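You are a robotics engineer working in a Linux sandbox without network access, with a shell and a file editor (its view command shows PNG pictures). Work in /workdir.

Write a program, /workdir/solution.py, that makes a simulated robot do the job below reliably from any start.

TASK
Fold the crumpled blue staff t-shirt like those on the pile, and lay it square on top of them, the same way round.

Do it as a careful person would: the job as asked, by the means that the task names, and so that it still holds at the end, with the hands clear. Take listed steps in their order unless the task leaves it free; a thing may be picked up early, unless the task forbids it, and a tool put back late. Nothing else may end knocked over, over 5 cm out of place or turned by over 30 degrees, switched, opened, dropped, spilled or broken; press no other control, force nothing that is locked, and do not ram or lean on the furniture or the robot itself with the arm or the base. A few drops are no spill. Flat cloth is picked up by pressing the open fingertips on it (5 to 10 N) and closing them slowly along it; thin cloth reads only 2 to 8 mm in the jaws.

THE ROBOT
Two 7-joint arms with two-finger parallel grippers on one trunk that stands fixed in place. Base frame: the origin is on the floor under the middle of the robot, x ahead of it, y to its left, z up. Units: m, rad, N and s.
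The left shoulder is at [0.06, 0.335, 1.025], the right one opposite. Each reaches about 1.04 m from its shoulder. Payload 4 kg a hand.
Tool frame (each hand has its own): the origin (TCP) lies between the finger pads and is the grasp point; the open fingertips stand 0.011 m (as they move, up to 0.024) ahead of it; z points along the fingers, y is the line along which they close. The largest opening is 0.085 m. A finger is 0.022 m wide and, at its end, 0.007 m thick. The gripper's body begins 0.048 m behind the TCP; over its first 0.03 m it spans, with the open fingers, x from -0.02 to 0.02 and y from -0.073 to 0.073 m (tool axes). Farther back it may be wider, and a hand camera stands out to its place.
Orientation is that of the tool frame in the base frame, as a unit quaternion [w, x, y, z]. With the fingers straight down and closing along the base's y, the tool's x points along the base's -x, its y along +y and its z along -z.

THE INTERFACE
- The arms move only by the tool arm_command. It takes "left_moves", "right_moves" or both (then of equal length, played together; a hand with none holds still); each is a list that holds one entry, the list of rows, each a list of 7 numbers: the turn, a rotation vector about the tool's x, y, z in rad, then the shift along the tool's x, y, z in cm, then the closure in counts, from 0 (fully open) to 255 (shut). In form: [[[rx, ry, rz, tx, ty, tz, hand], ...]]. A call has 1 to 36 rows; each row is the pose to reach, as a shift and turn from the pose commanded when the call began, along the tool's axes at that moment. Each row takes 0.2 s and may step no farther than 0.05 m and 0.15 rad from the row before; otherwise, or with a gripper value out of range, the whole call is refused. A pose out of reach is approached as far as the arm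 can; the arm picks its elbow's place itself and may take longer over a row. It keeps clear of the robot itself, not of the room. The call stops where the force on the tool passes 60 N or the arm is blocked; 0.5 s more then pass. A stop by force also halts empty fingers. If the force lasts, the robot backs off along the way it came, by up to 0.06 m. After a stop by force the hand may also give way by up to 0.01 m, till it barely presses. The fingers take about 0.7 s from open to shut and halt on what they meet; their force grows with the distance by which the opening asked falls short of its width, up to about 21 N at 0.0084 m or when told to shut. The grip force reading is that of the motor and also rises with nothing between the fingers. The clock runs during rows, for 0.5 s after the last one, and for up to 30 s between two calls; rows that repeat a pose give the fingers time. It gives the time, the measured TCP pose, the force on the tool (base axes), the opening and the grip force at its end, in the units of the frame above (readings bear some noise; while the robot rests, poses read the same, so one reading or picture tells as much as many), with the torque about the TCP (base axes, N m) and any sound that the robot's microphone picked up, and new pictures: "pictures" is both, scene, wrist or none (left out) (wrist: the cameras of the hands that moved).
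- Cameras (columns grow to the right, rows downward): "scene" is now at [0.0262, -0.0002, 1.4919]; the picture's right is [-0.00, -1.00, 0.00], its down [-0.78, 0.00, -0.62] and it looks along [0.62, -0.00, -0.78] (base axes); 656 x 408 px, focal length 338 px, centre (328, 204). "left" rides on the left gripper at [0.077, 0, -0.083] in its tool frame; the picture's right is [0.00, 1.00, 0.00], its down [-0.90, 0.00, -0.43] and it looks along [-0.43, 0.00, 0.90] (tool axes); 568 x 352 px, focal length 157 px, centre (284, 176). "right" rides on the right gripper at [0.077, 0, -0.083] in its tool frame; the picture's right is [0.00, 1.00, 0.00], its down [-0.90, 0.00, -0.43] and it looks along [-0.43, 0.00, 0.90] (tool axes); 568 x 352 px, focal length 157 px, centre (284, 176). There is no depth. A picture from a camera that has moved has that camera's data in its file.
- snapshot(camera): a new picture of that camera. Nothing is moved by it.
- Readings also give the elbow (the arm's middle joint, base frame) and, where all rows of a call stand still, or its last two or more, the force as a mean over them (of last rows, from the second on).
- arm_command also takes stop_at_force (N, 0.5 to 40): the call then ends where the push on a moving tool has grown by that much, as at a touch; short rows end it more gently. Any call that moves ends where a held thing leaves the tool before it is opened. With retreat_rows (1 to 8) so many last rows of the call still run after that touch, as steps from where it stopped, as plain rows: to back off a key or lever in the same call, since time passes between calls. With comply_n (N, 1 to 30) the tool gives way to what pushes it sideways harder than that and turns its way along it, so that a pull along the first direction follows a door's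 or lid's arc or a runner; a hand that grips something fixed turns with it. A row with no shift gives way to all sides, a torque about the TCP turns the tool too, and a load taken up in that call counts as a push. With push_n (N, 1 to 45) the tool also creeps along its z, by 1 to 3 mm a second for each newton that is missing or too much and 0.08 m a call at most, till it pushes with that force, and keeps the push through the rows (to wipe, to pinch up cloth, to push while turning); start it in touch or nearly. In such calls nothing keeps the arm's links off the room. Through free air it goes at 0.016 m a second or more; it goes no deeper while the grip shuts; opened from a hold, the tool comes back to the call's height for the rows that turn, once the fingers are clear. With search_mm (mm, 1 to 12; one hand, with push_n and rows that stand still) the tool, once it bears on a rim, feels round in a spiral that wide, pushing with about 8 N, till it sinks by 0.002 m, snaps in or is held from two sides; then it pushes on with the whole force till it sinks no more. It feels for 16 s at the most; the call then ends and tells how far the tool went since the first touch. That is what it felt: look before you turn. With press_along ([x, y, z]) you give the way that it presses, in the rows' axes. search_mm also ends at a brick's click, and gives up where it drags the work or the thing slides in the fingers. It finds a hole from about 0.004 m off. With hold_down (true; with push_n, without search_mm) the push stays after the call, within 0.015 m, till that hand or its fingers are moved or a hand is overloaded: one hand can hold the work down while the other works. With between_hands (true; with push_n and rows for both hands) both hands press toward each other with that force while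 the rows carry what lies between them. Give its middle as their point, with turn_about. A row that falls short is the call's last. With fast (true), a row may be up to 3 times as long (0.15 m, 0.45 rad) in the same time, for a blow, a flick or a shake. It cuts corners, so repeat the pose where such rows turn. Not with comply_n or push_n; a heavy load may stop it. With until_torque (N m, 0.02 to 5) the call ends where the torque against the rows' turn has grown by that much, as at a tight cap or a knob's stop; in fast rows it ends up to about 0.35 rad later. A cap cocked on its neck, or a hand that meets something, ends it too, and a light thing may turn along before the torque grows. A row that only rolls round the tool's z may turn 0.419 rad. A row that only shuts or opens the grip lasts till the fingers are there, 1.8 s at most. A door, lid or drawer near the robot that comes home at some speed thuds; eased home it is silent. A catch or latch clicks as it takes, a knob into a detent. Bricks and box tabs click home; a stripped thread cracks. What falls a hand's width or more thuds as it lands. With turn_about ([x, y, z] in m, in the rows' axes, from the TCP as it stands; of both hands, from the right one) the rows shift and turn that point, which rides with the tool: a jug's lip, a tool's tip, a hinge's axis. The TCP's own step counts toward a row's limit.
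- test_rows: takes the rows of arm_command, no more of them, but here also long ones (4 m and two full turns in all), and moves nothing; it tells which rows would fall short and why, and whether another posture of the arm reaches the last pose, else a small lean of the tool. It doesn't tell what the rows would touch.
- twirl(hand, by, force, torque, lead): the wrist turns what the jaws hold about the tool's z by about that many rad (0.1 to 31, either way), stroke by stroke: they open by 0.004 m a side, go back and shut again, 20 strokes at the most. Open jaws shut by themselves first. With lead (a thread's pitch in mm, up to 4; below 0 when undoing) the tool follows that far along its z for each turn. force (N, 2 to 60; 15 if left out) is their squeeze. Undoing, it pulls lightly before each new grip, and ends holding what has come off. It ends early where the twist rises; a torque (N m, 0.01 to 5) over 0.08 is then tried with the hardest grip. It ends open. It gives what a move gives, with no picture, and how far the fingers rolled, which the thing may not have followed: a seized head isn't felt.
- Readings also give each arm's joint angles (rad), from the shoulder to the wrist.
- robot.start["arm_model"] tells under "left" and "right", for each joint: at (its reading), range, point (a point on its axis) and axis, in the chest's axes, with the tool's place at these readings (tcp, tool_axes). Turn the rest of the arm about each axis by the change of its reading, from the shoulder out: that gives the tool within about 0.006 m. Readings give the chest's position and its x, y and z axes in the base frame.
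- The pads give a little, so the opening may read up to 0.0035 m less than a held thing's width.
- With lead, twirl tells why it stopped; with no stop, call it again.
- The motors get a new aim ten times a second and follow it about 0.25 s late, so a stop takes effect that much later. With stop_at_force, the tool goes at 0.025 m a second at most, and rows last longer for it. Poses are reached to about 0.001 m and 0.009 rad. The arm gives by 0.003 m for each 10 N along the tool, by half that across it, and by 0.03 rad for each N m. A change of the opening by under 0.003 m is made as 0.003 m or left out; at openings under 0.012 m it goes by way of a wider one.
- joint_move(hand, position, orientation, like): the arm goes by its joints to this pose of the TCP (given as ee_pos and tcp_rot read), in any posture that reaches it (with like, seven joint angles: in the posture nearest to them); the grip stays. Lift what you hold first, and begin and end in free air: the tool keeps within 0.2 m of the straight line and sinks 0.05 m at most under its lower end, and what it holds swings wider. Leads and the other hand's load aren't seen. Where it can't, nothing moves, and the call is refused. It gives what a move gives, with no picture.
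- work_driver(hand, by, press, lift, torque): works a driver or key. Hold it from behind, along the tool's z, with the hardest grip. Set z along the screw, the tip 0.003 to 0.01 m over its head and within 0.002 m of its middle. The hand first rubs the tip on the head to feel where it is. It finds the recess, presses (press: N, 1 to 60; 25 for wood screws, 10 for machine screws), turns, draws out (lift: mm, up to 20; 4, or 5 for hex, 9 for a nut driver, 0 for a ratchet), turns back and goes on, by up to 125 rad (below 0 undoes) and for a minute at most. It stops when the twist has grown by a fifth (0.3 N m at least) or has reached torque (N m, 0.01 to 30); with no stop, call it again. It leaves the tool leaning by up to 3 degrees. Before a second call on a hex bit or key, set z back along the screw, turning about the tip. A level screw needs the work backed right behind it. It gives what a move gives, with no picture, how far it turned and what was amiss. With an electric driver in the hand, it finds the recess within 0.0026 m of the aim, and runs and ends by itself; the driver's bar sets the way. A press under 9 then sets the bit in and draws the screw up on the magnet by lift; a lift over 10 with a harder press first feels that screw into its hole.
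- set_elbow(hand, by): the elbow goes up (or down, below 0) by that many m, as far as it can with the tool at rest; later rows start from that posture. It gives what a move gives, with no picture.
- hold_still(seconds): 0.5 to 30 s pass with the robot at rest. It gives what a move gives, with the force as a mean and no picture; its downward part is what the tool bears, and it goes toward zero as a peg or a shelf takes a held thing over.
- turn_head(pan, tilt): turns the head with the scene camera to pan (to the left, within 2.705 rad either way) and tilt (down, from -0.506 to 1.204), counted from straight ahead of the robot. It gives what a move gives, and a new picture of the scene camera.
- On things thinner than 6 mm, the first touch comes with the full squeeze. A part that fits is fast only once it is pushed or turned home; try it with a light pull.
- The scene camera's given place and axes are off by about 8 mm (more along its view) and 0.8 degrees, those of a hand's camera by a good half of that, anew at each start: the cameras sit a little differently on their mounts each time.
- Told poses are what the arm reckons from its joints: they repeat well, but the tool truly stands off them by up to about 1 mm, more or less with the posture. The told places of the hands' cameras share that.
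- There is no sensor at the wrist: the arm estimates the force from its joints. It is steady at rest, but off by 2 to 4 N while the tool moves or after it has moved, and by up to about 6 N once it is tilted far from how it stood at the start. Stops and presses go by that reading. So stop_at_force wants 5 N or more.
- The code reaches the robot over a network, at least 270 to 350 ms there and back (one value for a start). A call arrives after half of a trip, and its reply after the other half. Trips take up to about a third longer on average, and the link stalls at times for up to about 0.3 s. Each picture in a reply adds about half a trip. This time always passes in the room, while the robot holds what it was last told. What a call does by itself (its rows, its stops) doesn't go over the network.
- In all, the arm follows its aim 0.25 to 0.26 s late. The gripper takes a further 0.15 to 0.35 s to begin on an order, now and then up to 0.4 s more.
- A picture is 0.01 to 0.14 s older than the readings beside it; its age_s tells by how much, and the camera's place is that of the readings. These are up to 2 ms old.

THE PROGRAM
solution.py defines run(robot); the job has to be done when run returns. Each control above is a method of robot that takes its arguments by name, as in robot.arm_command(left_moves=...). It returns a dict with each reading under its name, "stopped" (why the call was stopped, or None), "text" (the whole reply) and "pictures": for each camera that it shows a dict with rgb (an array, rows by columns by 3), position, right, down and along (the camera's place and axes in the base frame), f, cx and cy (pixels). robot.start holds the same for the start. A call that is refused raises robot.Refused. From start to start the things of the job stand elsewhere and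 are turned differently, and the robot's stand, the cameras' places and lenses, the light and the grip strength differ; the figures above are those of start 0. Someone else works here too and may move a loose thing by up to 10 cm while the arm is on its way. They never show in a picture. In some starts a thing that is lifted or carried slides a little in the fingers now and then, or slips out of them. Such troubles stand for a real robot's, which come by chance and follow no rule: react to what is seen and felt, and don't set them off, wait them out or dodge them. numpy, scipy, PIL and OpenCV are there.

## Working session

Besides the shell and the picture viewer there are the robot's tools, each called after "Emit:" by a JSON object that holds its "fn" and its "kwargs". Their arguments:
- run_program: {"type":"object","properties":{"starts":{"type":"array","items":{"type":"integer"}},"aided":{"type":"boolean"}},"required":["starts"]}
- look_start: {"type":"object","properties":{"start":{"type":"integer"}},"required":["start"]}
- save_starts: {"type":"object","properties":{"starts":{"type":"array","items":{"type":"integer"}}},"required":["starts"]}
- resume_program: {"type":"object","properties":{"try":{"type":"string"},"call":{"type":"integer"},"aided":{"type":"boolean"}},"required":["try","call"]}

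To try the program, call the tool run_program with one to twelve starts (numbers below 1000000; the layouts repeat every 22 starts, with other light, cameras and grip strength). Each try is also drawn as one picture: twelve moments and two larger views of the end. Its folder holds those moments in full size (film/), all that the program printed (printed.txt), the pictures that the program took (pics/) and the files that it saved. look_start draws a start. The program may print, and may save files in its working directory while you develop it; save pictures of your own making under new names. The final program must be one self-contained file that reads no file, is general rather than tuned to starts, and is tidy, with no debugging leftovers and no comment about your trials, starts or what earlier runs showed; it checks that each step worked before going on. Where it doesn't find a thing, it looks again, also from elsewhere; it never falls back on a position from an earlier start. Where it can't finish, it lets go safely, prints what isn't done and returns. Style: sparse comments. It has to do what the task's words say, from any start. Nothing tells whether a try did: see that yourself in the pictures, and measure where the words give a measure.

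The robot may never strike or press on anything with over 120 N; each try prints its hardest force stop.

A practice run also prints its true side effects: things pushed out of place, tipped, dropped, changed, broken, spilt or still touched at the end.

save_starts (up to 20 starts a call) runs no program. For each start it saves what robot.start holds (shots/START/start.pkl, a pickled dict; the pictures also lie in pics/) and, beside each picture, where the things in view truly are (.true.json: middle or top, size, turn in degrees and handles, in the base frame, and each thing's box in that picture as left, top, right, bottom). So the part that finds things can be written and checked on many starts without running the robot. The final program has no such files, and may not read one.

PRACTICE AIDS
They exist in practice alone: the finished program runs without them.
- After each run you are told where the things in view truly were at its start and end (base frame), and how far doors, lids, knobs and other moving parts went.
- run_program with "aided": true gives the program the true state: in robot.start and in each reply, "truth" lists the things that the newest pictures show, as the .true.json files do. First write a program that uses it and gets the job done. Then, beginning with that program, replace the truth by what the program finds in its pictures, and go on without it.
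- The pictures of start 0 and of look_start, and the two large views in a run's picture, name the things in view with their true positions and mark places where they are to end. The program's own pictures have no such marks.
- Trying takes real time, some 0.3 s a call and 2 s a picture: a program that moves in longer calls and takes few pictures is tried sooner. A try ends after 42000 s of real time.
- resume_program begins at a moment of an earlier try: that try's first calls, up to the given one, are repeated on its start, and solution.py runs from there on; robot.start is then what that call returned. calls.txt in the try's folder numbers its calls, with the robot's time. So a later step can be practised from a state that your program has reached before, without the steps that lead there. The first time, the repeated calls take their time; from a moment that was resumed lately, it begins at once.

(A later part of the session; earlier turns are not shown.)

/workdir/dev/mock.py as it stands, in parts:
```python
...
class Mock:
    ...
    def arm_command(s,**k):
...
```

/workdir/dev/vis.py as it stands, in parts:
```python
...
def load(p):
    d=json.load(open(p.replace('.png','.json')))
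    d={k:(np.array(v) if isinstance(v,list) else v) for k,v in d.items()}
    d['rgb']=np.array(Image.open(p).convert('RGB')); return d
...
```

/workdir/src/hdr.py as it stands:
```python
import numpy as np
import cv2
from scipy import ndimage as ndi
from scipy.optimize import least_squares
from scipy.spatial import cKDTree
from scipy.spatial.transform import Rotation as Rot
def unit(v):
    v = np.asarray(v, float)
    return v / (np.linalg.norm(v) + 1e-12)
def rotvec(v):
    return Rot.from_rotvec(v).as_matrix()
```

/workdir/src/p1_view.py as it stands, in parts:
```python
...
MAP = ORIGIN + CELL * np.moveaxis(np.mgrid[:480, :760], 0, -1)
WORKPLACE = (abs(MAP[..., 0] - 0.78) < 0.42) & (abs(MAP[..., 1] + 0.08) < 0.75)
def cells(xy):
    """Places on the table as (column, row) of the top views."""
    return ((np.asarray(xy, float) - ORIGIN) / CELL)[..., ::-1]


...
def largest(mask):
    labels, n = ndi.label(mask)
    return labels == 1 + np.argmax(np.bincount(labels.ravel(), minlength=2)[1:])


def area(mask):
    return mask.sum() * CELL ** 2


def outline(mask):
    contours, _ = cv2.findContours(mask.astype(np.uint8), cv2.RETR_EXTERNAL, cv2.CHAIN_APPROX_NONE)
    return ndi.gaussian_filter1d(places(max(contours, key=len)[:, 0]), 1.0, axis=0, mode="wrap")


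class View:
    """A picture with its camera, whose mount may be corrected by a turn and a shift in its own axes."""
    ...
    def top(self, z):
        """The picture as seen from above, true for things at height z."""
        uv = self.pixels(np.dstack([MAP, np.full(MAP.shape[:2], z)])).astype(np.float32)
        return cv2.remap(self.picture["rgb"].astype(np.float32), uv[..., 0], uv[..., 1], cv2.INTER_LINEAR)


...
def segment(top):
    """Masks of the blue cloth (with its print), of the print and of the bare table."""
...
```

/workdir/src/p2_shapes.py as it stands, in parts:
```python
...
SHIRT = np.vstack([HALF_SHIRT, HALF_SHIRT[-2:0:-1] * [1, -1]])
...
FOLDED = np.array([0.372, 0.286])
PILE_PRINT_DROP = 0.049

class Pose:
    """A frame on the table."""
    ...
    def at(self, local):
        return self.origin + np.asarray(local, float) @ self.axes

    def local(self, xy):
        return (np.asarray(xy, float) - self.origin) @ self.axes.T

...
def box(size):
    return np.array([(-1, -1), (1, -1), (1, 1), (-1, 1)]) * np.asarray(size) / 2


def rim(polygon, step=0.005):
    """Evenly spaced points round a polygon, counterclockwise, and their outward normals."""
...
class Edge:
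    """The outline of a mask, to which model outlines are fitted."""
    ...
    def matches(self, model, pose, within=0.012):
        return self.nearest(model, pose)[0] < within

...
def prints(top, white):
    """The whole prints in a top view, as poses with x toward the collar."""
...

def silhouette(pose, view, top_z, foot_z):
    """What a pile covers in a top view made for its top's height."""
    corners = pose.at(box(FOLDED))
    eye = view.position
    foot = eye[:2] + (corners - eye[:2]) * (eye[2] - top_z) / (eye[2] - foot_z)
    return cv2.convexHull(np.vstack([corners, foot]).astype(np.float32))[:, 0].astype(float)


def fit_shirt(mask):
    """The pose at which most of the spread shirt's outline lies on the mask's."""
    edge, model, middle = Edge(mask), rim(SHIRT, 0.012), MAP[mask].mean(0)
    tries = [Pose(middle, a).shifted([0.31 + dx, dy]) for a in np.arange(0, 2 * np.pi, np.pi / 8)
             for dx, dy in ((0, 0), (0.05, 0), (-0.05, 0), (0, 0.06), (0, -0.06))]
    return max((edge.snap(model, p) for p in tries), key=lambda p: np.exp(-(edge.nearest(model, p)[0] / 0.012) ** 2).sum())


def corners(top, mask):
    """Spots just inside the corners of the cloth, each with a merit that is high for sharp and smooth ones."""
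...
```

```bash
cd /workdir/src; for s in 0 1 2 3 4 5 6 7 8 9 10 11 12 13 14 15 16 17 18 19; do python3 - <<EOF
import json,glob
L=[]
for f in glob.glob('/workdir/shots/$s/pics/*.true.json'):
    L+=[(t['name'],t['centre'],t.get('yaw')) for t in json.load(open(f))['things'] if (t['name'],t['centre'],t.get('yaw')) not in L]
print($s,L)
EOF
done
cat > t_pile.py <<'EOF'
import sys,glob,time,pickle,os; sys.path.insert(0,'/workdir/dev')
from vis import load, Image
exec(open('hdr.py').read()+open('p1_view.py').read()+open('p2_shapes.py').read())
cal=pickle.load(open('cal.pkl','rb'))
ims=[]
P=Pose([0.71,-0.504],np.radians(1))
for s in (0,2):
    for n in ('006_scene','002_right','003_right'):
        v=View(n[4:],load(f'/workdir/runs/018_start{s}/pics/{n}.png'),cal[s][1][n[4:]])
        t=v.top(0.779); cl,wh,tb=segment(t)
        im=cv2.resize(t,None,fx=3,fy=3,interpolation=cv2.INTER_CUBIC).clip(0,255).astype(np.uint8)
        dr=lambda poly,c:cv2.polylines(im,[np.round(16*(3*cells(poly)+1)).astype(np.int32)],True,c,1,cv2.LINE_AA,4)
        dr(P.at(box(FOLDED)),(255,0,0)); dr(silhouette(P,v,0.779,0.74),(255,255,0)); dr(outline(cl&(MAP[...,1]<-0.32)),(0,255,0))
        ims.append(im[3*105:3*300,3*115:3*285][::-1,::-1])
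Image.fromarray(np.vstack([np.hstack(ims[i:i+3]) for i in (0,3)])).save('/workdir/pics/t.png')
EOF
python3 t_pile.py
```

```text
0 [('blue staff t-shirt', [0.627, 0.056, 0.761], None)]
1 [('blue staff t-shirt', [0.655, 0.03, 0.761], None)]
2 [('blue staff t-shirt', [0.677, 0.043, 0.761], None)]
3 [('blue staff t-shirt', [0.641, 0.042, 0.761], None)]
4 [('blue staff t-shirt', [0.617, 0.06, 0.761], None), ('folded blue t-shirt', [0.71, -0.504, 0.769], -89.0)]
5 [('blue staff t-shirt', [0.674, 0.063, 0.761], None), ('folded blue t-shirt', [0.71, -0.504, 0.769], -89.0)]
6 [('blue staff t-shirt', [0.671, 0.152, 0.761], None)]
7 [('blue staff t-shirt', [0.664, 0.043, 0.761], None), ('folded blue t-shirt', [0.71, -0.504, 0.769], -89.0), ('folded blue t-shirt', [0.716, -0.512, 0.749], -91.0)]
8 [('blue staff t-shirt', [0.645, -0.013, 0.761], None)]
9 [('blue staff t-shirt', [0.654, 0.034, 0.761], None)]
10 [('blue staff t-shirt', [0.67, 0.052, 0.761], None), ('folded blue t-shirt', [0.71, -0.504, 0.769], -89.0), ('folded blue t-shirt', [0.716, -0.512, 0.749], -91.0)]
11 [('blue staff t-shirt', [0.717, 0.032, 0.761], None)]
12 [('blue staff t-shirt', [0.666, 0.032, 0.761], None), ('folded blue t-shirt', [0.71, -0.504, 0.769], -89.0), ('folded blue t-shirt', [0.716, -0.512, 0.749], -91.0)]
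13 [('blue staff t-shirt', [0.626, 0.014, 0.761], None)]
14 [('blue staff t-shirt', [0.703, 0.121, 0.761], None)]
15 [('blue staff t-shirt', [0.659, 0.051, 0.761], None)]
16 [('blue staff t-shirt', [0.682, 0.027, 0.761], None)]
17 [('blue staff t-shirt', [0.684, 0.048, 0.761], None)]
18 [('blue staff t-shirt', [0.651, 0.027, 0.761], None)]
19 [('blue staff t-shirt', [0.678, 0.062, 0.761], None)]
```

View /workdir/pics/t.png

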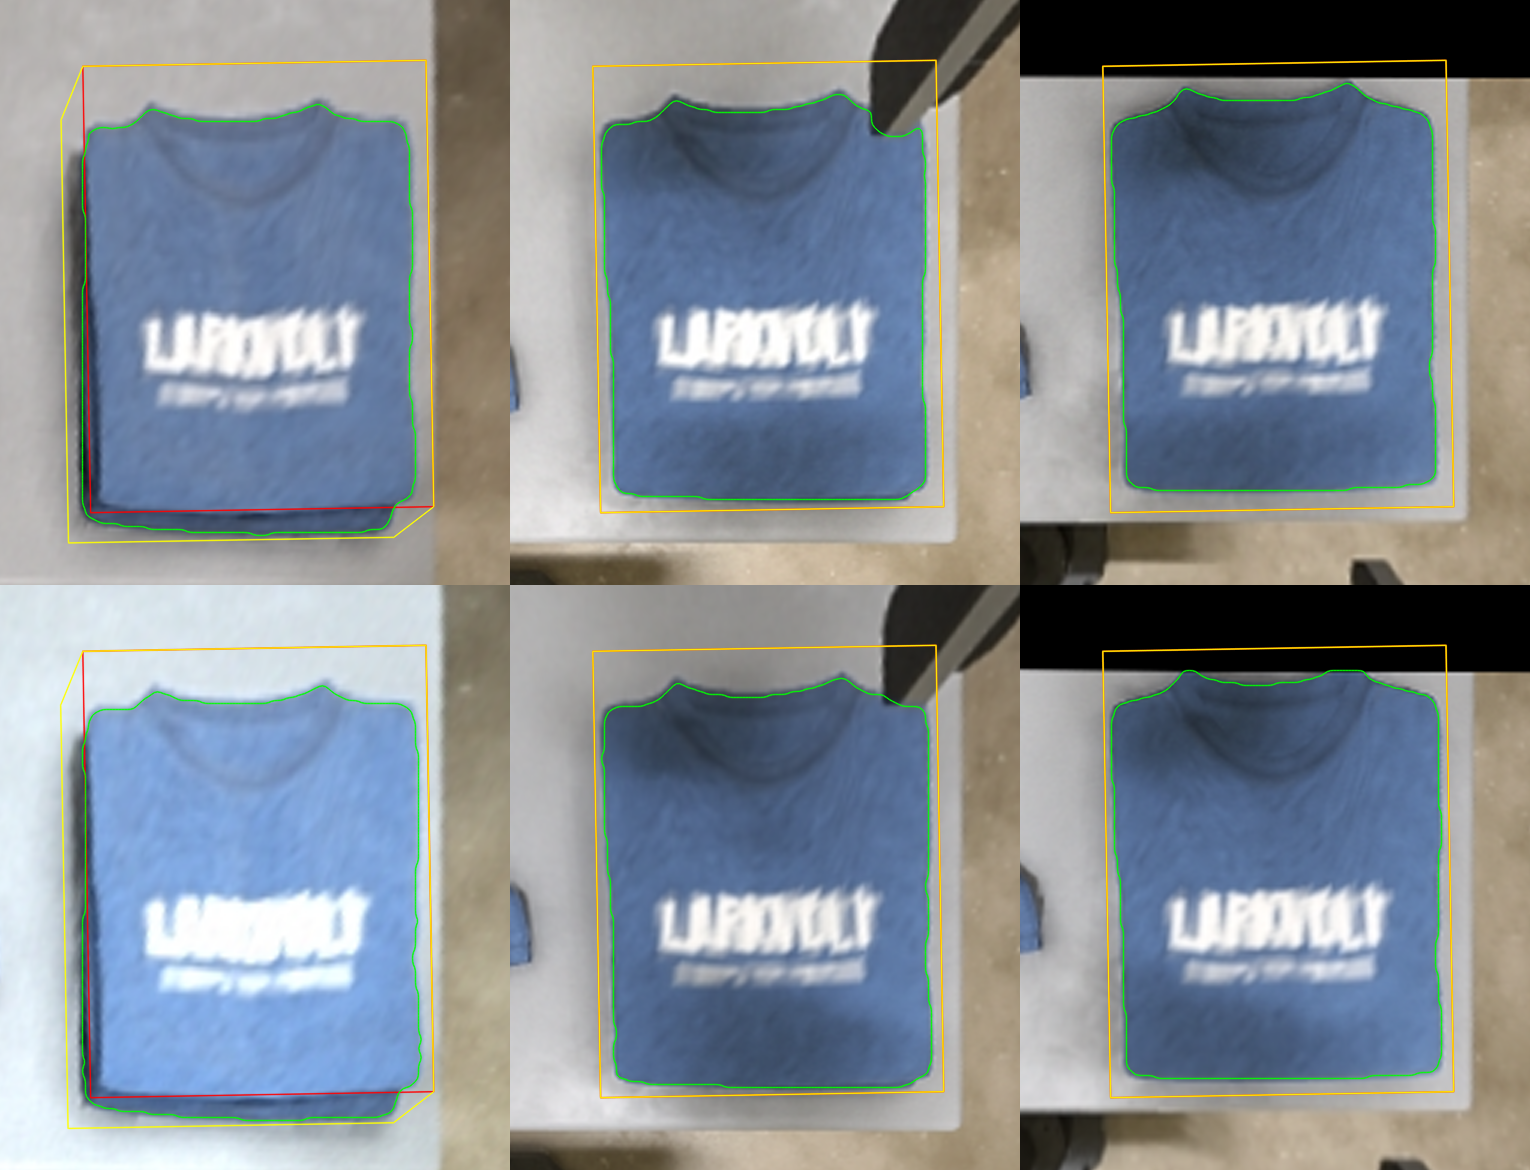

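```bash
cd /workdir/src; python3 - <<'EOF'
s=open('p2_shapes.py').read()
a=s.index('def silhouette'); b=s.index('def fit_shirt')
s=s[:a]+s[b:]
s=s.replace('PILE_PRINT_DROP = 0.049','PILE_PRINT_DROP = 0.048')
open('p2_shapes.py','w').write(s)
EOF
cat > t_shapes.py <<'EOF'
import sys,glob,time,pickle,os; sys.path.insert(0,'/workdir/dev')
from vis import load, Image
exec(open('hdr.py').read()+open('p1_view.py').read()+open('p2_shapes.py').read())
np.set_printoptions(suppress=True,precision=3,linewidth=200)
cal=pickle.load(open('cal.pkl','rb'))
for s in cal:
    v=View('scene',load(f'/workdir/runs/018_start{s}/pics/006_scene.png'),cal[s][1]['scene'])
    t=v.top(0.748); cl,wh,tb=segment(t)
    lab=ndi.label(cl)[0]; m=lab==lab[tuple(np.round(cells([0.63,0.05])[::-1]).astype(int))]
    print(s,*[np.r_[p,q].round(2) for p,q in corners(t,m)])
fs=['017_start3/pics/014_scene','017_start0/pics/014_scene','006_start0/pics/013_scene','007_start0/pics/027_scene','016_start0/pics/028_scene','016_start0/pics/040_scene','014_start0/pics/030_scene','006_start1/pics/013_scene']
ims=[]
for f in fs:
    s=int(f.split('start')[1].split('/')[0])
    if not os.path.exists(f'/workdir/runs/{f}.png'): f=fs[0]
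    v=View('scene',load(f'/workdir/runs/{f}.png'),cal[s][1]['scene'])
    t=v.top(0.743); cl,wh,tb=segment(t)
    m=largest(cl&(MAP[...,1]>-0.355)&WORKPLACE|cl&(MAP[...,1]>-0.355)&(MAP[...,0]>0.3)&(MAP[...,0]<0.4))
    t0=time.time(); p=fit_shirt(m); e=Edge(m); model=rim(SHIRT); ok=e.matches(model,p)
    print(f,p.origin,np.degrees(p.angle).round(1),ok.mean().round(2),round(area(m),3),round(time.time()-t0,2),[np.r_[p.local(q.origin),np.degrees(q.angle-p.angle)] for q in prints(t,wh&m)])
    im=cv2.resize(t,None,fx=1.5,fy=1.5,interpolation=cv2.INTER_CUBIC).clip(0,255).astype(np.uint8)
    for q,k in zip(p.at(model[0]),ok): cv2.circle(im,tuple(np.round(1.5*cells(q)).astype(int).tolist()),1,(0,255,0) if k else (255,0,0),-1)
    for q,k in corners(t,m): cv2.circle(im,tuple(np.round(1.5*cells(q)).astype(int).tolist()),int(max(2,8+6*k)),(255,255,0),1)
    ims.append(im[90:600,180:960][::-1,::-1])
Image.fromarray(np.vstack([np.hstack(ims[i:i+2]) for i in (0,2,4,6)])).save('/workdir/pics/t.png')
EOF
python3 t_shapes.py
```

```text
0 [ 0.56 -0.06 -0.76] [ 0.62 -0.26 -0.8 ] [ 0.71  0.05 -0.59] [ 0.69  0.09 -0.14] [ 0.72  0.16 -0.43] [ 0.73  0.22 -0.65] [ 0.69  0.29 -0.35] [ 0.59  0.26 -0.62] [ 0.52  0.17 -1.2 ]
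1 [ 0.6  -0.09 -0.68] [ 0.68 -0.29 -0.79] [ 0.72 -0.28 -1.12] [ 0.74  0.03 -0.59] [ 0.71  0.07 -0.14] [ 0.74  0.15 -0.42] [ 0.75  0.2  -0.6 ] [ 0.69  0.27 -0.39] [ 0.6   0.23 -0.65] [ 0.54  0.14 -1.07]
2 [ 0.61 -0.07 -0.86] [ 0.66 -0.28 -0.76] [ 0.76  0.03 -0.74] [ 0.75  0.07 -0.13] [ 0.78  0.14 -0.46] [ 0.8   0.2  -0.59] [ 0.76  0.27 -0.33] [ 0.65  0.25 -0.63] [ 0.58  0.17 -1.21]
3 [ 0.55  0.17 -1.26] [ 0.57 -0.07 -0.78] [ 0.61 -0.28 -0.79] [ 0.72  0.03 -0.65] [ 0.72  0.07 -0.18] [ 0.75  0.14 -0.5 ] [ 0.76  0.2  -0.66] [ 0.72  0.27 -0.34] [ 0.62  0.25 -0.59]
4 [ 0.55 -0.06 -0.73] [ 0.6  -0.26 -0.81] [ 0.7   0.05 -0.65] [ 0.69  0.09 -0.18] [ 0.72  0.16 -0.53] [ 0.73  0.22 -0.68] [ 0.69  0.29 -0.32] [ 0.59  0.26 -0.58] [ 0.52  0.18 -1.24]
5 [ 0.62 -0.07 -0.75] [ 0.71 -0.26 -0.75] [ 0.75  0.07 -0.77] [ 0.74  0.1  -0.21] [ 0.76  0.18 -0.51] [ 0.76  0.24 -0.64] [ 0.71  0.3  -0.42] [ 0.61  0.26 -0.54] [ 0.55  0.17 -1.07]
6 [ 0.59  0.26 -1.44] [ 0.59  0.04 -0.77] [ 0.62 -0.16 -0.75] [ 0.75  0.13 -0.83] [ 0.75  0.18 -0.17] [ 0.78  0.25 -0.47] [ 0.8   0.31 -0.62] [ 0.76  0.38 -0.27] [ 0.66  0.36 -0.6 ] [ 0.58  0.29 -1.11]
7 [ 0.6  -0.08 -0.77] [ 0.66 -0.28 -0.87] [ 0.74  0.03 -0.73] [ 0.73  0.07 -0.17] [ 0.76  0.15 -0.54] [ 0.77  0.2  -0.63] [ 0.72  0.27 -0.35] [ 0.62  0.24 -0.6 ] [ 0.56  0.16 -1.23]
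8 [ 0.58 -0.13 -0.74] [ 0.65 -0.33 -0.86] [ 0.73 -0.02 -0.56] [ 0.71  0.02 -0.14] [ 0.74  0.09 -0.42] [ 0.75  0.15 -0.57] [ 0.7   0.22 -0.4 ] [ 0.6   0.19 -0.62] [ 0.54  0.11 -1.09]
9 [ 0.57 -0.08 -0.79] [ 0.61 -0.28 -0.73] [ 0.73  0.02 -0.63] [ 0.72  0.06 -0.16] [ 0.76  0.13 -0.49] [ 0.78  0.19 -0.64] [ 0.74  0.26 -0.32] [ 0.64  0.24 -0.71] [ 0.56  0.17 -1.05]
11 [ 0.66 -0.1  -0.85] [ 0.74 -0.29 -0.8 ] [ 0.78 -0.28 -1.16] [ 0.79  0.07 -0.16] [ 0.8   0.15 -0.63] [ 0.81  0.2  -0.57] [ 0.76  0.27 -0.44] [ 0.66  0.23 -0.52] [ 0.6   0.14 -1.21]
13 [ 0.56 -0.11 -0.71] [ 0.62 -0.31 -0.84] [ 0.71  0.01 -0.5 ] [ 0.69  0.05 -0.12] [ 0.73  0.12 -0.4 ] [ 0.74  0.18 -0.56] [ 0.69  0.25 -0.36] [ 0.59  0.22 -0.62] [ 0.52  0.13 -1.03]
017_start3/pics/014_scene [0.859 0.44 ] 84.9 0.46 0.304 0.17 []
017_start0/pics/014_scene [ 0.403 -0.381] 173.4 0.2 0.109 0.16 []
006_start0/pics/013_scene [0.868 0.536] 77.5 0.48 0.279 0.17 [array([-0.249, -0.023, 12.734])]
007_start0/pics/027_scene [0.826 0.454] 87.3 0.66 0.306 0.16 []
016_start0/pics/028_scene [0.738 0.325] 98.8 0.31 0.172 0.16 [array([-0.223, -0.005, -2.22 ])]
016_start0/pics/040_scene [0.553 0.265] 150.6 0.21 0.155 0.15 [array([ -0.242,   0.161, -50.431])]
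014_start0/pics/030_scene [0.628 0.42 ] 88.8 0.59 0.256 0.17 [array([-0.219, -0.008,  1.741])]
006_start1/pics/013_scene [0.743 0.062] -103.9 0.16 0.089 0.16 []
```

View /workdir/pics/t.png

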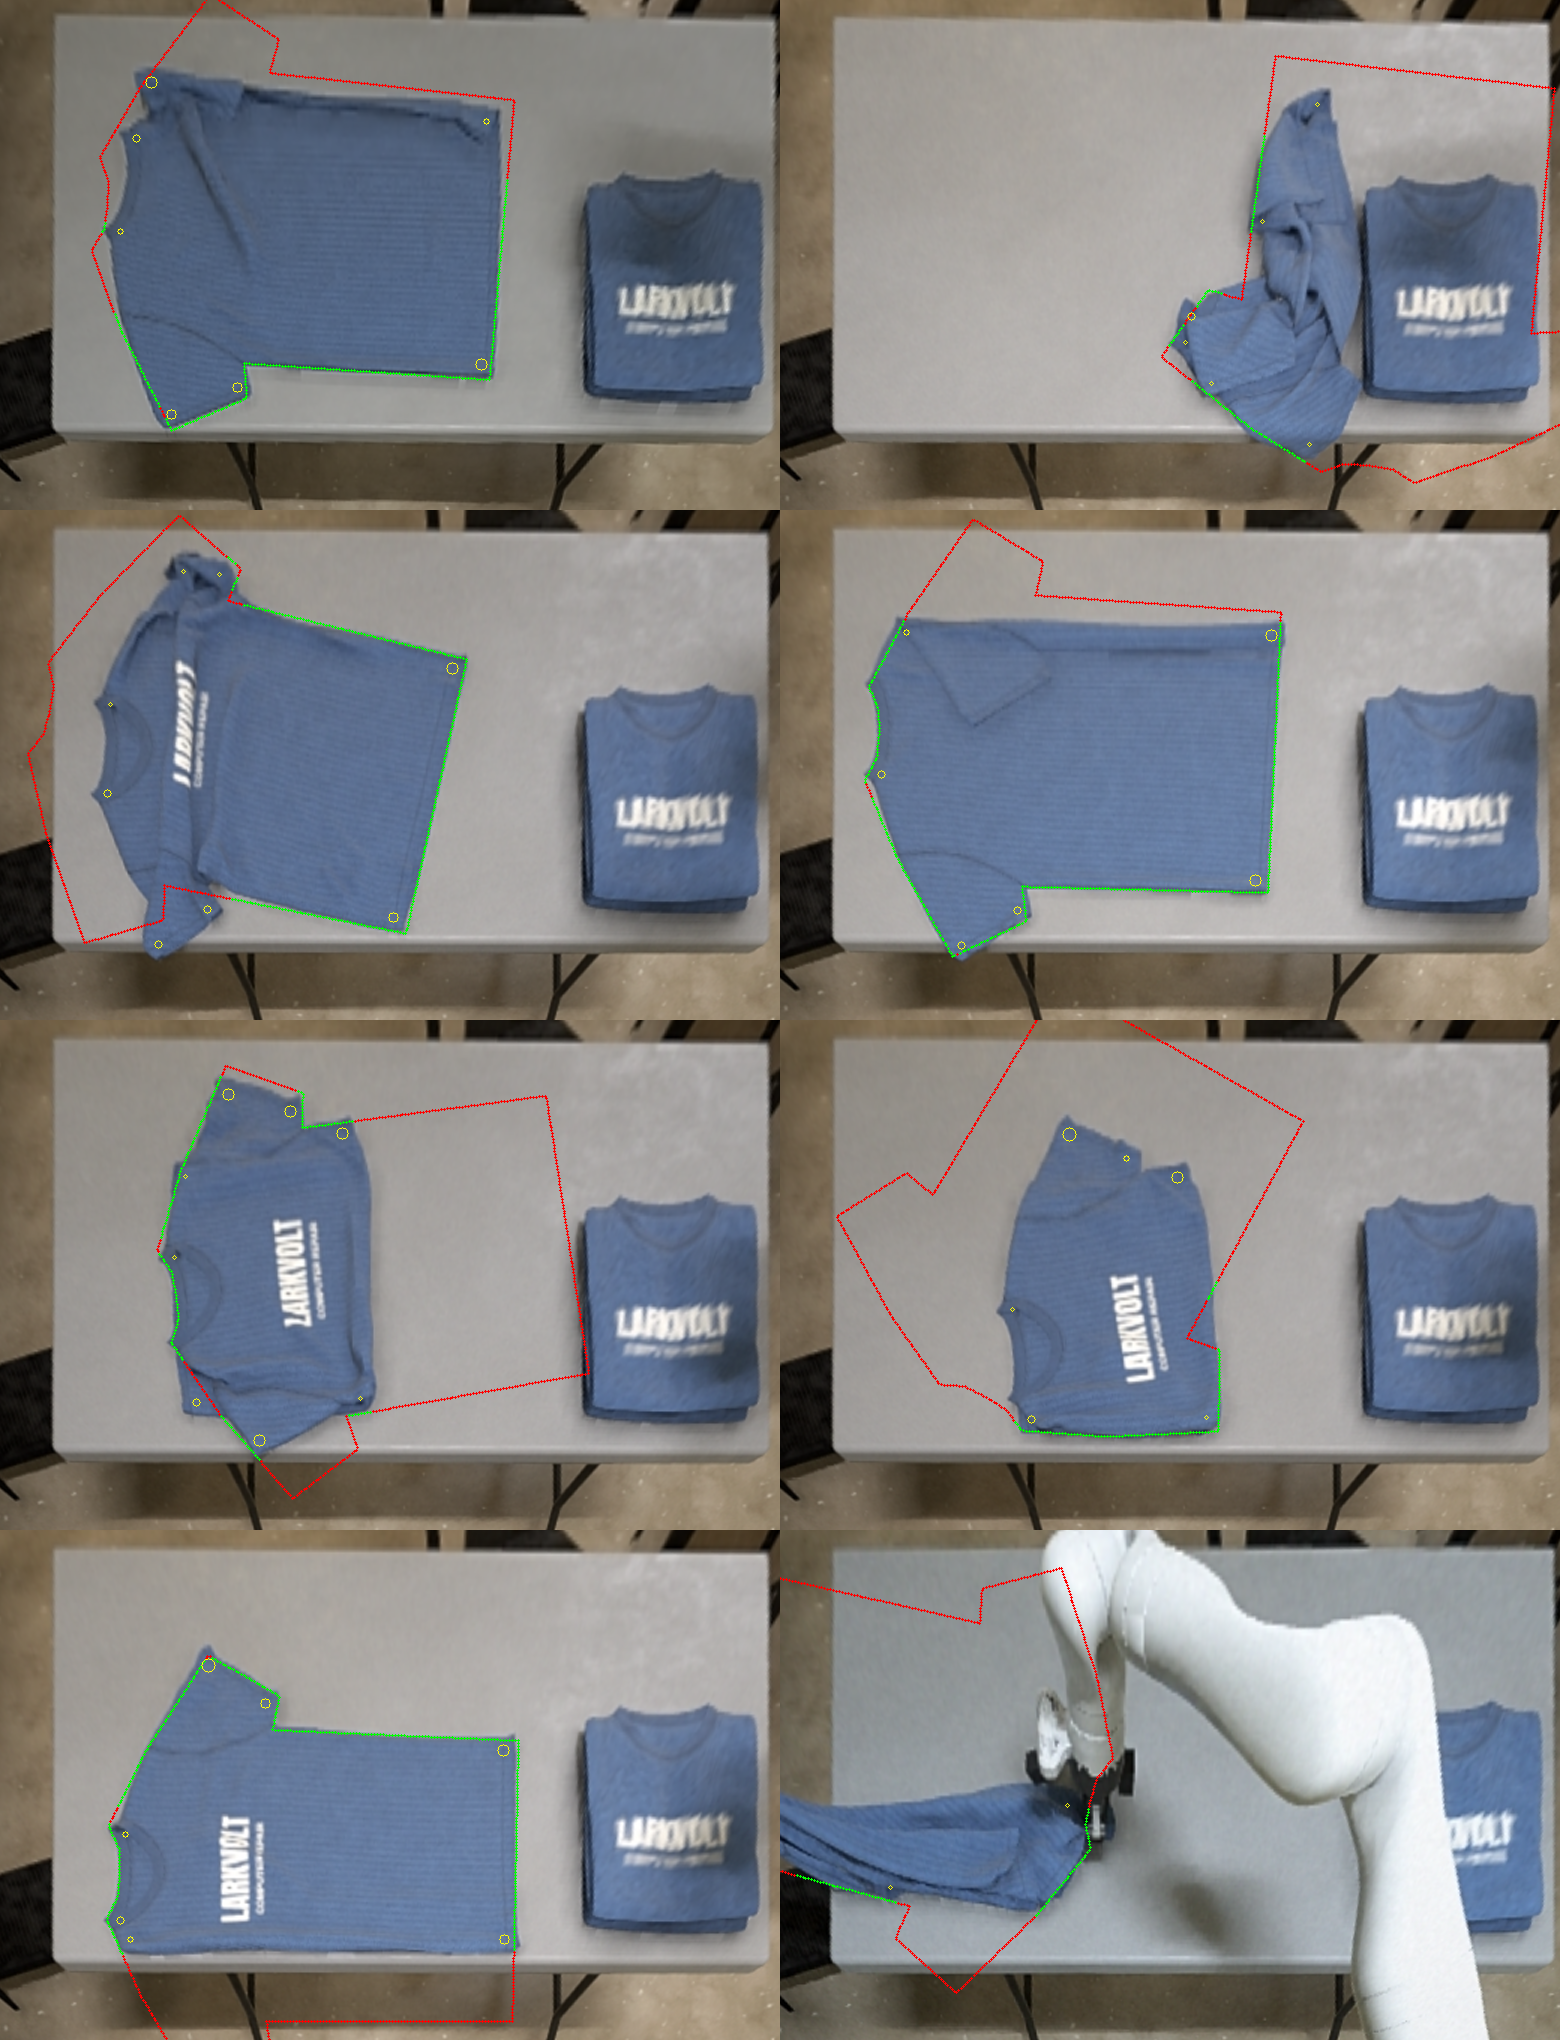

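```bash
cd /workdir/src; cat > p0_head.py <<'EOF'
"""Spreads the crumpled t-shirt, folds it like those on the pile and lays it on top of them.

Every fold is a tuck: two hands pinch the fold line, lift till the flap hangs and lay the shirt back over it, so
the print stays up. The side folds are made on the pile, which is slid into both hands' reach and back for that.
"""
import cv2
import numpy as np
from scipy import ndimage as ndi
from scipy.optimize import least_squares
from scipy.spatial import cKDTree
from scipy.spatial.transform import Rotation as Rot

PI = np.pi


def unit(v):
    v = np.asarray(v, float)
    return v / (np.linalg.norm(v) + 1e-12)


def heading(angle):
    return np.array([np.cos(angle), np.sin(angle)])


def bearing(v):
    return np.arctan2(v[1], v[0])


def rotvec(v):
    return Rot.from_rotvec(v).as_matrix()


def turn_between(a, b):
    return Rot.from_matrix(a.T @ b).as_rotvec()
EOF
cat > p3_rig.py <<'EOF'


# ---------------------------------------------------------------- arms

HANDS = ("left", "right")
SIDE = {"left": 1, "right": -1}
SHOULDER = {h: np.array([0.06, 0.335 * s, 1.025]) for h, s in SIDE.items()}
UPPER_ARM, FOREARM, HAND_LENGTH = 0.421, 0.314, 0.31
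TIP = 0.016
SHUT = 255


def frame(yaw, lean):
    """Fingers down and rolled by yaw, then leaning by a vector (rad) that tells where they point."""
    return rotvec([lean[1], -lean[0], 0]) @ rotvec([0, 0, yaw]) @ np.diag([-1.0, 1.0, -1.0])


def strain(hand, p, leans):
    """By how much the arm's span and its wrist's bend fall short of p, for each lean."""
    a = np.linalg.norm(leans, axis=1)
    along = np.c_[leans * np.sinc(a / PI)[:, None], -np.cos(a)]
    wrist = p - SHOULDER[hand] - (HAND_LENGTH + TIP) * along
    span, flat = np.linalg.norm(wrist, axis=1), np.linalg.norm(wrist[:, :2], axis=1)
    elbow = np.arccos(np.clip((span ** 2 + FOREARM ** 2 - UPPER_ARM ** 2) / (2 * span * FOREARM), -1, 1))
    rise = np.arctan2(wrist[:, 2], flat) - elbow
    forearm = np.c_[wrist[:, :2] * (np.cos(rise) / flat)[:, None], np.sin(rise)]
    bend = np.arccos(np.clip((forearm * along).sum(1), -1, 1))
    return np.maximum(span - 0.715, 0) + 0.1 * np.maximum(bend - 1.75, 0)


def reaching_lean(hand, p, lean):
    """The given lean, plus the least lean away from the shoulder with which the arm reaches p."""
    leans = lean + np.outer(np.arange(0, 2.4, 0.004), unit((p - SHOULDER[hand])[:2]))
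    return leans[np.argmin(strain(hand, p, leans))]


def level_lean(hand, p, yaw):
    """The least lean that reaches p with both fingertips level and the camera clear of the table, or None."""
    leans = np.outer(sorted(np.arange(-0.85, 0.45, 0.02), key=abs), heading(yaw))
    fits = strain(hand, p, leans) == 0
    return leans[np.argmax(fits)] if fits.any() else None


class Rig:
    """Moves the points between the fingertips through states [x, y, z, yaw, closure, lean x, lean y]."""

    def __init__(self, robot):
        self.robot, self.read = robot, dict(robot.start)
        self.aim, self.at = {}, {}
        for h in HANDS:
            p, R = self.aim[h] = self.measured(h)
            lean = np.arccos(np.clip(-R[2, 2], -1, 1)) * unit(R[:2, 2])
            yaw = -bearing((frame(0, lean).T @ R)[:2, 0])
            yaw = SIDE[h] * ((SIDE[h] * yaw + 0.6) % (2 * PI) - 0.6)
            closure = SHUT if self.gap(h) < 0.015 else max(SHUT * (1 - self.gap(h) / 0.085), 0)
            self.at[h] = np.array([*p, yaw, closure, *lean])

    def measured(self, h):
        R = Rot.from_quat(np.roll(self.read[h + "_tcp_rot"], -1)).as_matrix()
        return self.read[h + "_ee_pos"] + TIP * R[:, 2], R

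    def gap(self, h):
        return self.read[h + "_finger_gap"]

    @staticmethod
    def turn_of(h, state):
        return frame(state[3], reaching_lean(h, state[:3], state[5:]))

    def plan(self, ways):
        """States, one a row, through the legs of both hands in step."""
        at, paths, u = dict(self.at), {h: [] for h in ways}, np.linspace(0, 1, 41)
        for k in range(max(map(len, ways.values()))):
            legs = {h: way[k] if k < len(way) else {} for h, way in ways.items()}
            pace, cost, to = min(leg.get("pace", 0.046) for leg in legs.values()), np.full(40, 1e-6), {}
            for h, leg in legs.items():
                s = to[h] = at[h].copy()
                s[:2], s[2], s[3] = leg.get("xy", s[:2]), leg.get("z", s[2]), leg.get("yaw", s[3])
                s[4], s[5:] = leg.get("grip", s[4]), leg.get("lean", s[5:])
                s[:3] += leg.get("by", 0)
                turns = Rot.from_matrix([self.turn_of(h, state) for state in at[h] + np.outer(u, s - at[h])])
                cost = np.maximum(cost, (turns[:-1].inv() * turns[1:]).magnitude() / 0.125)
                cost = np.maximum(cost, np.linalg.norm((s - at[h])[:3]) / 40 / pace)
            total = np.r_[0, np.cumsum(cost)]
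            n = max(int(np.ceil(total[-1] - 1e-3)), *(leg.get("rows", 1) for leg in legs.values()))
            for h in ways:
                paths[h] += [at[h] + f * (to[h] - at[h]) for f in np.interp(np.arange(1, n + 1) / n, total / total[-1], u)]
            at = to
        return {h: np.array(path) for h, path in paths.items()}

    def rows(self, paths):
        """The paths as rows from the commanded poses, with steps that are too long split."""
        table = []
        for h, path in paths.items():
            p0, R0 = self.aim[h]
            rows = [np.r_[np.zeros(6), self.at[h][4]]]
            for s in path:
                R = self.turn_of(h, s)
                turn, shift = turn_between(R0, R), R0.T @ (s[:3] - p0 - TIP * (R[:, 2] - R0[:, 2]))
                turn = min((turn, turn - 2 * PI * unit(turn)), key=lambda t: np.linalg.norm(t - rows[-1][:3]))
                rows.append(np.r_[turn, 100 * shift, s[4]])
            table.append(rows)
        table, steps = np.swapaxes(table, 0, 1), []
        for a, b in zip(table, table[1:]):
            turn = (Rot.from_rotvec(a[:, :3]).inv() * Rot.from_rotvec(b[:, :3])).magnitude().max()
            n = int(max(turn / 0.145, np.linalg.norm((b - a)[:, 3:6], axis=1).max() / 4.9)) + 1
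            steps += [a + (b - a) * (i + 1) / n for i in range(n)]
        return {h + "_moves": [[[*map(float, r[i, :6]), int(round(r[i, 6]))] for r in steps]] for i, h in enumerate(paths)}

    def move(self, ways, pictures="none", **options):
        """Runs each hand's legs (dicts of xy, z, by, yaw, grip, lean, rows, pace); gives why it stopped, or None."""
        paths = self.plan(ways)
        n = len(next(iter(paths.values())))
        for chunk in np.array_split(np.arange(n), -(-n // 30)):
            parts = {h: path[chunk] for h, path in paths.items()}
            reply = self.robot.arm_command(**self.rows(parts), pictures=pictures if chunk[-1] == n - 1 else "none", **options)
            self.read.update(reply)
            for h, states in parts.items():
                s, (p, R) = states[-1].copy(), self.measured(h)
                if reply["stopped"] or "push_n" in options or np.linalg.norm(p - s[:3]) > 0.025:
                    if reply["stopped"]:
                        s = min(states[::-1], key=lambda state: np.linalg.norm(state[:3] - p)).copy()
                    s[:3] = p
                    astray = np.linalg.norm(turn_between(self.turn_of(h, s), R)) > 0.02
                    self.aim[h] = p, R if astray else self.turn_of(h, s)
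                else:
                    self.aim[h] = s[:3].copy(), self.turn_of(h, s)
                self.at[h] = s
            if reply["stopped"]:
                return reply["stopped"]
        return None
EOF
grep -h -i -m3 "stopp" ../runs/017_start3/printed.txt ../runs/016_start0/printed.txt | head; sed -n 1,60p ../runs/017_start3/printed.txt | cut -c1-170; cat ../runs/017_start3/calls.txt | cut -c1-200
```

```text
[stretched] t=35.0 real=201 stopped in row 9 (right hand): the force on the tool changed by as muc
[cal1] t=7.6 real=5 
   l p=[0.55, 0.451, 0.8] F=[-1.4, 1.3, 1.7] gap=0.0000 gf=31.1
   r p=[0.88, -0.22, 0.799] F=[-0.1, -1.3, -2.6] gap=0.0000 gf=31.9
   own=[[0.547, -0.051, 0.742], [0.547, -0.084, 0.742], [0.531, 0.155, 0.742], [0.624, 0.27, 0.747]] neck=[0.749, 0.195, 0.745] open=0.27 top=0.801
[cal2] t=11.5 real=8 
   l p=[0.9, 0.301, 0.801] F=[-0.3, -0.5, 0.7] gap=0.0000 gf=31.6
   r p=[0.6, -0.32, 0.829] F=[0.1, 1.3, -0.4] gap=0.0000 gf=31.5
   own=[[0.547, -0.051, 0.742], [0.547, -0.084, 0.742], [0.531, 0.155, 0.742], [0.624, 0.27, 0.747]] neck=[0.749, 0.195, 0.745] open=0.27 top=0.801
[down] t=20.4 real=18 
   l p=[0.628, 0.246, 0.754] F=[0.7, -0.3, 3.6] gap=0.0425 gf=0.3
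   r p=[0.566, -0.066, 0.753] F=[0.4, -0.2, 3.7] gap=0.0422 gf=0.5
   own=[[0.547, -0.051, 0.742], [0.547, -0.084, 0.741], [0.531, 0.155, 0.742], [0.619, 0.273, 0.741]] neck=[0.748, 0.194, 0.747] open=0.27 top=0.801
[pinch] t=27.4 real=115 
   l p=[0.629, 0.247, 0.756] F=[2.5, 1.4, 6.1] gap=0.0070 gf=17.3
   r p=[0.568, -0.065, 0.755] F=[-0.2, -0.1, 6.2] gap=0.0037 gf=13.8
   own=[[0.547, -0.056, 0.741], [0.546, -0.085, 0.741], [0.528, 0.155, 0.742], [0.623, 0.276, 0.753]] neck=[0.744, 0.207, 0.747] open=0.26 top=0.799
[up] t=30.7 real=162 
   l p=[0.557, 0.258, 1.266] F=[0.6, -1.6, -1.1] gap=0.0063 gf=15.0
   r p=[0.558, -0.06, 1.265] F=[0.3, -1.6, -1.7] gap=0.0033 gf=12.3
   own=[[0.552, -0.012, 1.167], [0.571, -0.148, 0.784], [0.57, 0.294, 0.75], [0.55, 0.287, 1.261]] neck=[0.547, 0.31, 1.103] open=0.14 top=1.282
[stretched] t=35.0 real=201 stopped in row 9 (right hand): the force on the tool changed by as muc
   l p=[0.557, 0.33, 1.266] F=[-0.8, -2.8, -1.5] gap=0.0063 gf=15.1
   r p=[0.558, -0.131, 1.266] F=[1.7, 1.1, -2.2] gap=0.0033 gf=11.6
   own=[[0.547, -0.087, 1.167], [0.587, -0.17, 0.778], [0.566, 0.296, 0.741], [0.55, 0.359, 1.264]] neck=[0.542, 0.373, 1.096] open=0.12 top=1.279
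[laid] t=40.6 real=261 
   l p=[1.005, 0.328, 0.77] F=[-0.2, -1.4, 1.3] gap=0.0059 gf=14.1
   r p=[1.005, -0.127, 0.771] F=[1.1, -0.1, -2.5] gap=0.0033 gf=10.7
   own=[[0.918, -0.146, 0.758], [0.556, -0.22, 0.742], [0.499, 0.34, 0.744], [1.0, 0.357, 0.764]] neck=[0.879, 0.391, 0.743] open=0.85 top=0.78
[end] t=46.6 real=287 
   l p=[0.551, 0.652, 1.102] F=[0.6, -2.3, -0.5] gap=0.0422 gf=0.1
   r p=[0.552, -0.451, 1.1] F=[-0.8, -0.6, -0.5] gap=0.0422 gf=0.0
   own=[[0.951, -0.205, 0.757], [0.565, -0.221, 0.742], [0.5, 0.34, 0.744], [1.003, 0.355, 0.778]] neck=[0.877, 0.393, 0.742] open=0.84 top=0.788
1 1.4 s turn_head
2 7.6 s arm_command
3 11.5 s arm_command
4 16.9 s arm_command
5 19.2 s arm_command
6 20.4 s arm_command
7 27.4 s arm_command
8 30.7 s arm_command
9 35.0 s arm_command
10 40.6 s arm_command
11 46.6 s arm_command
```

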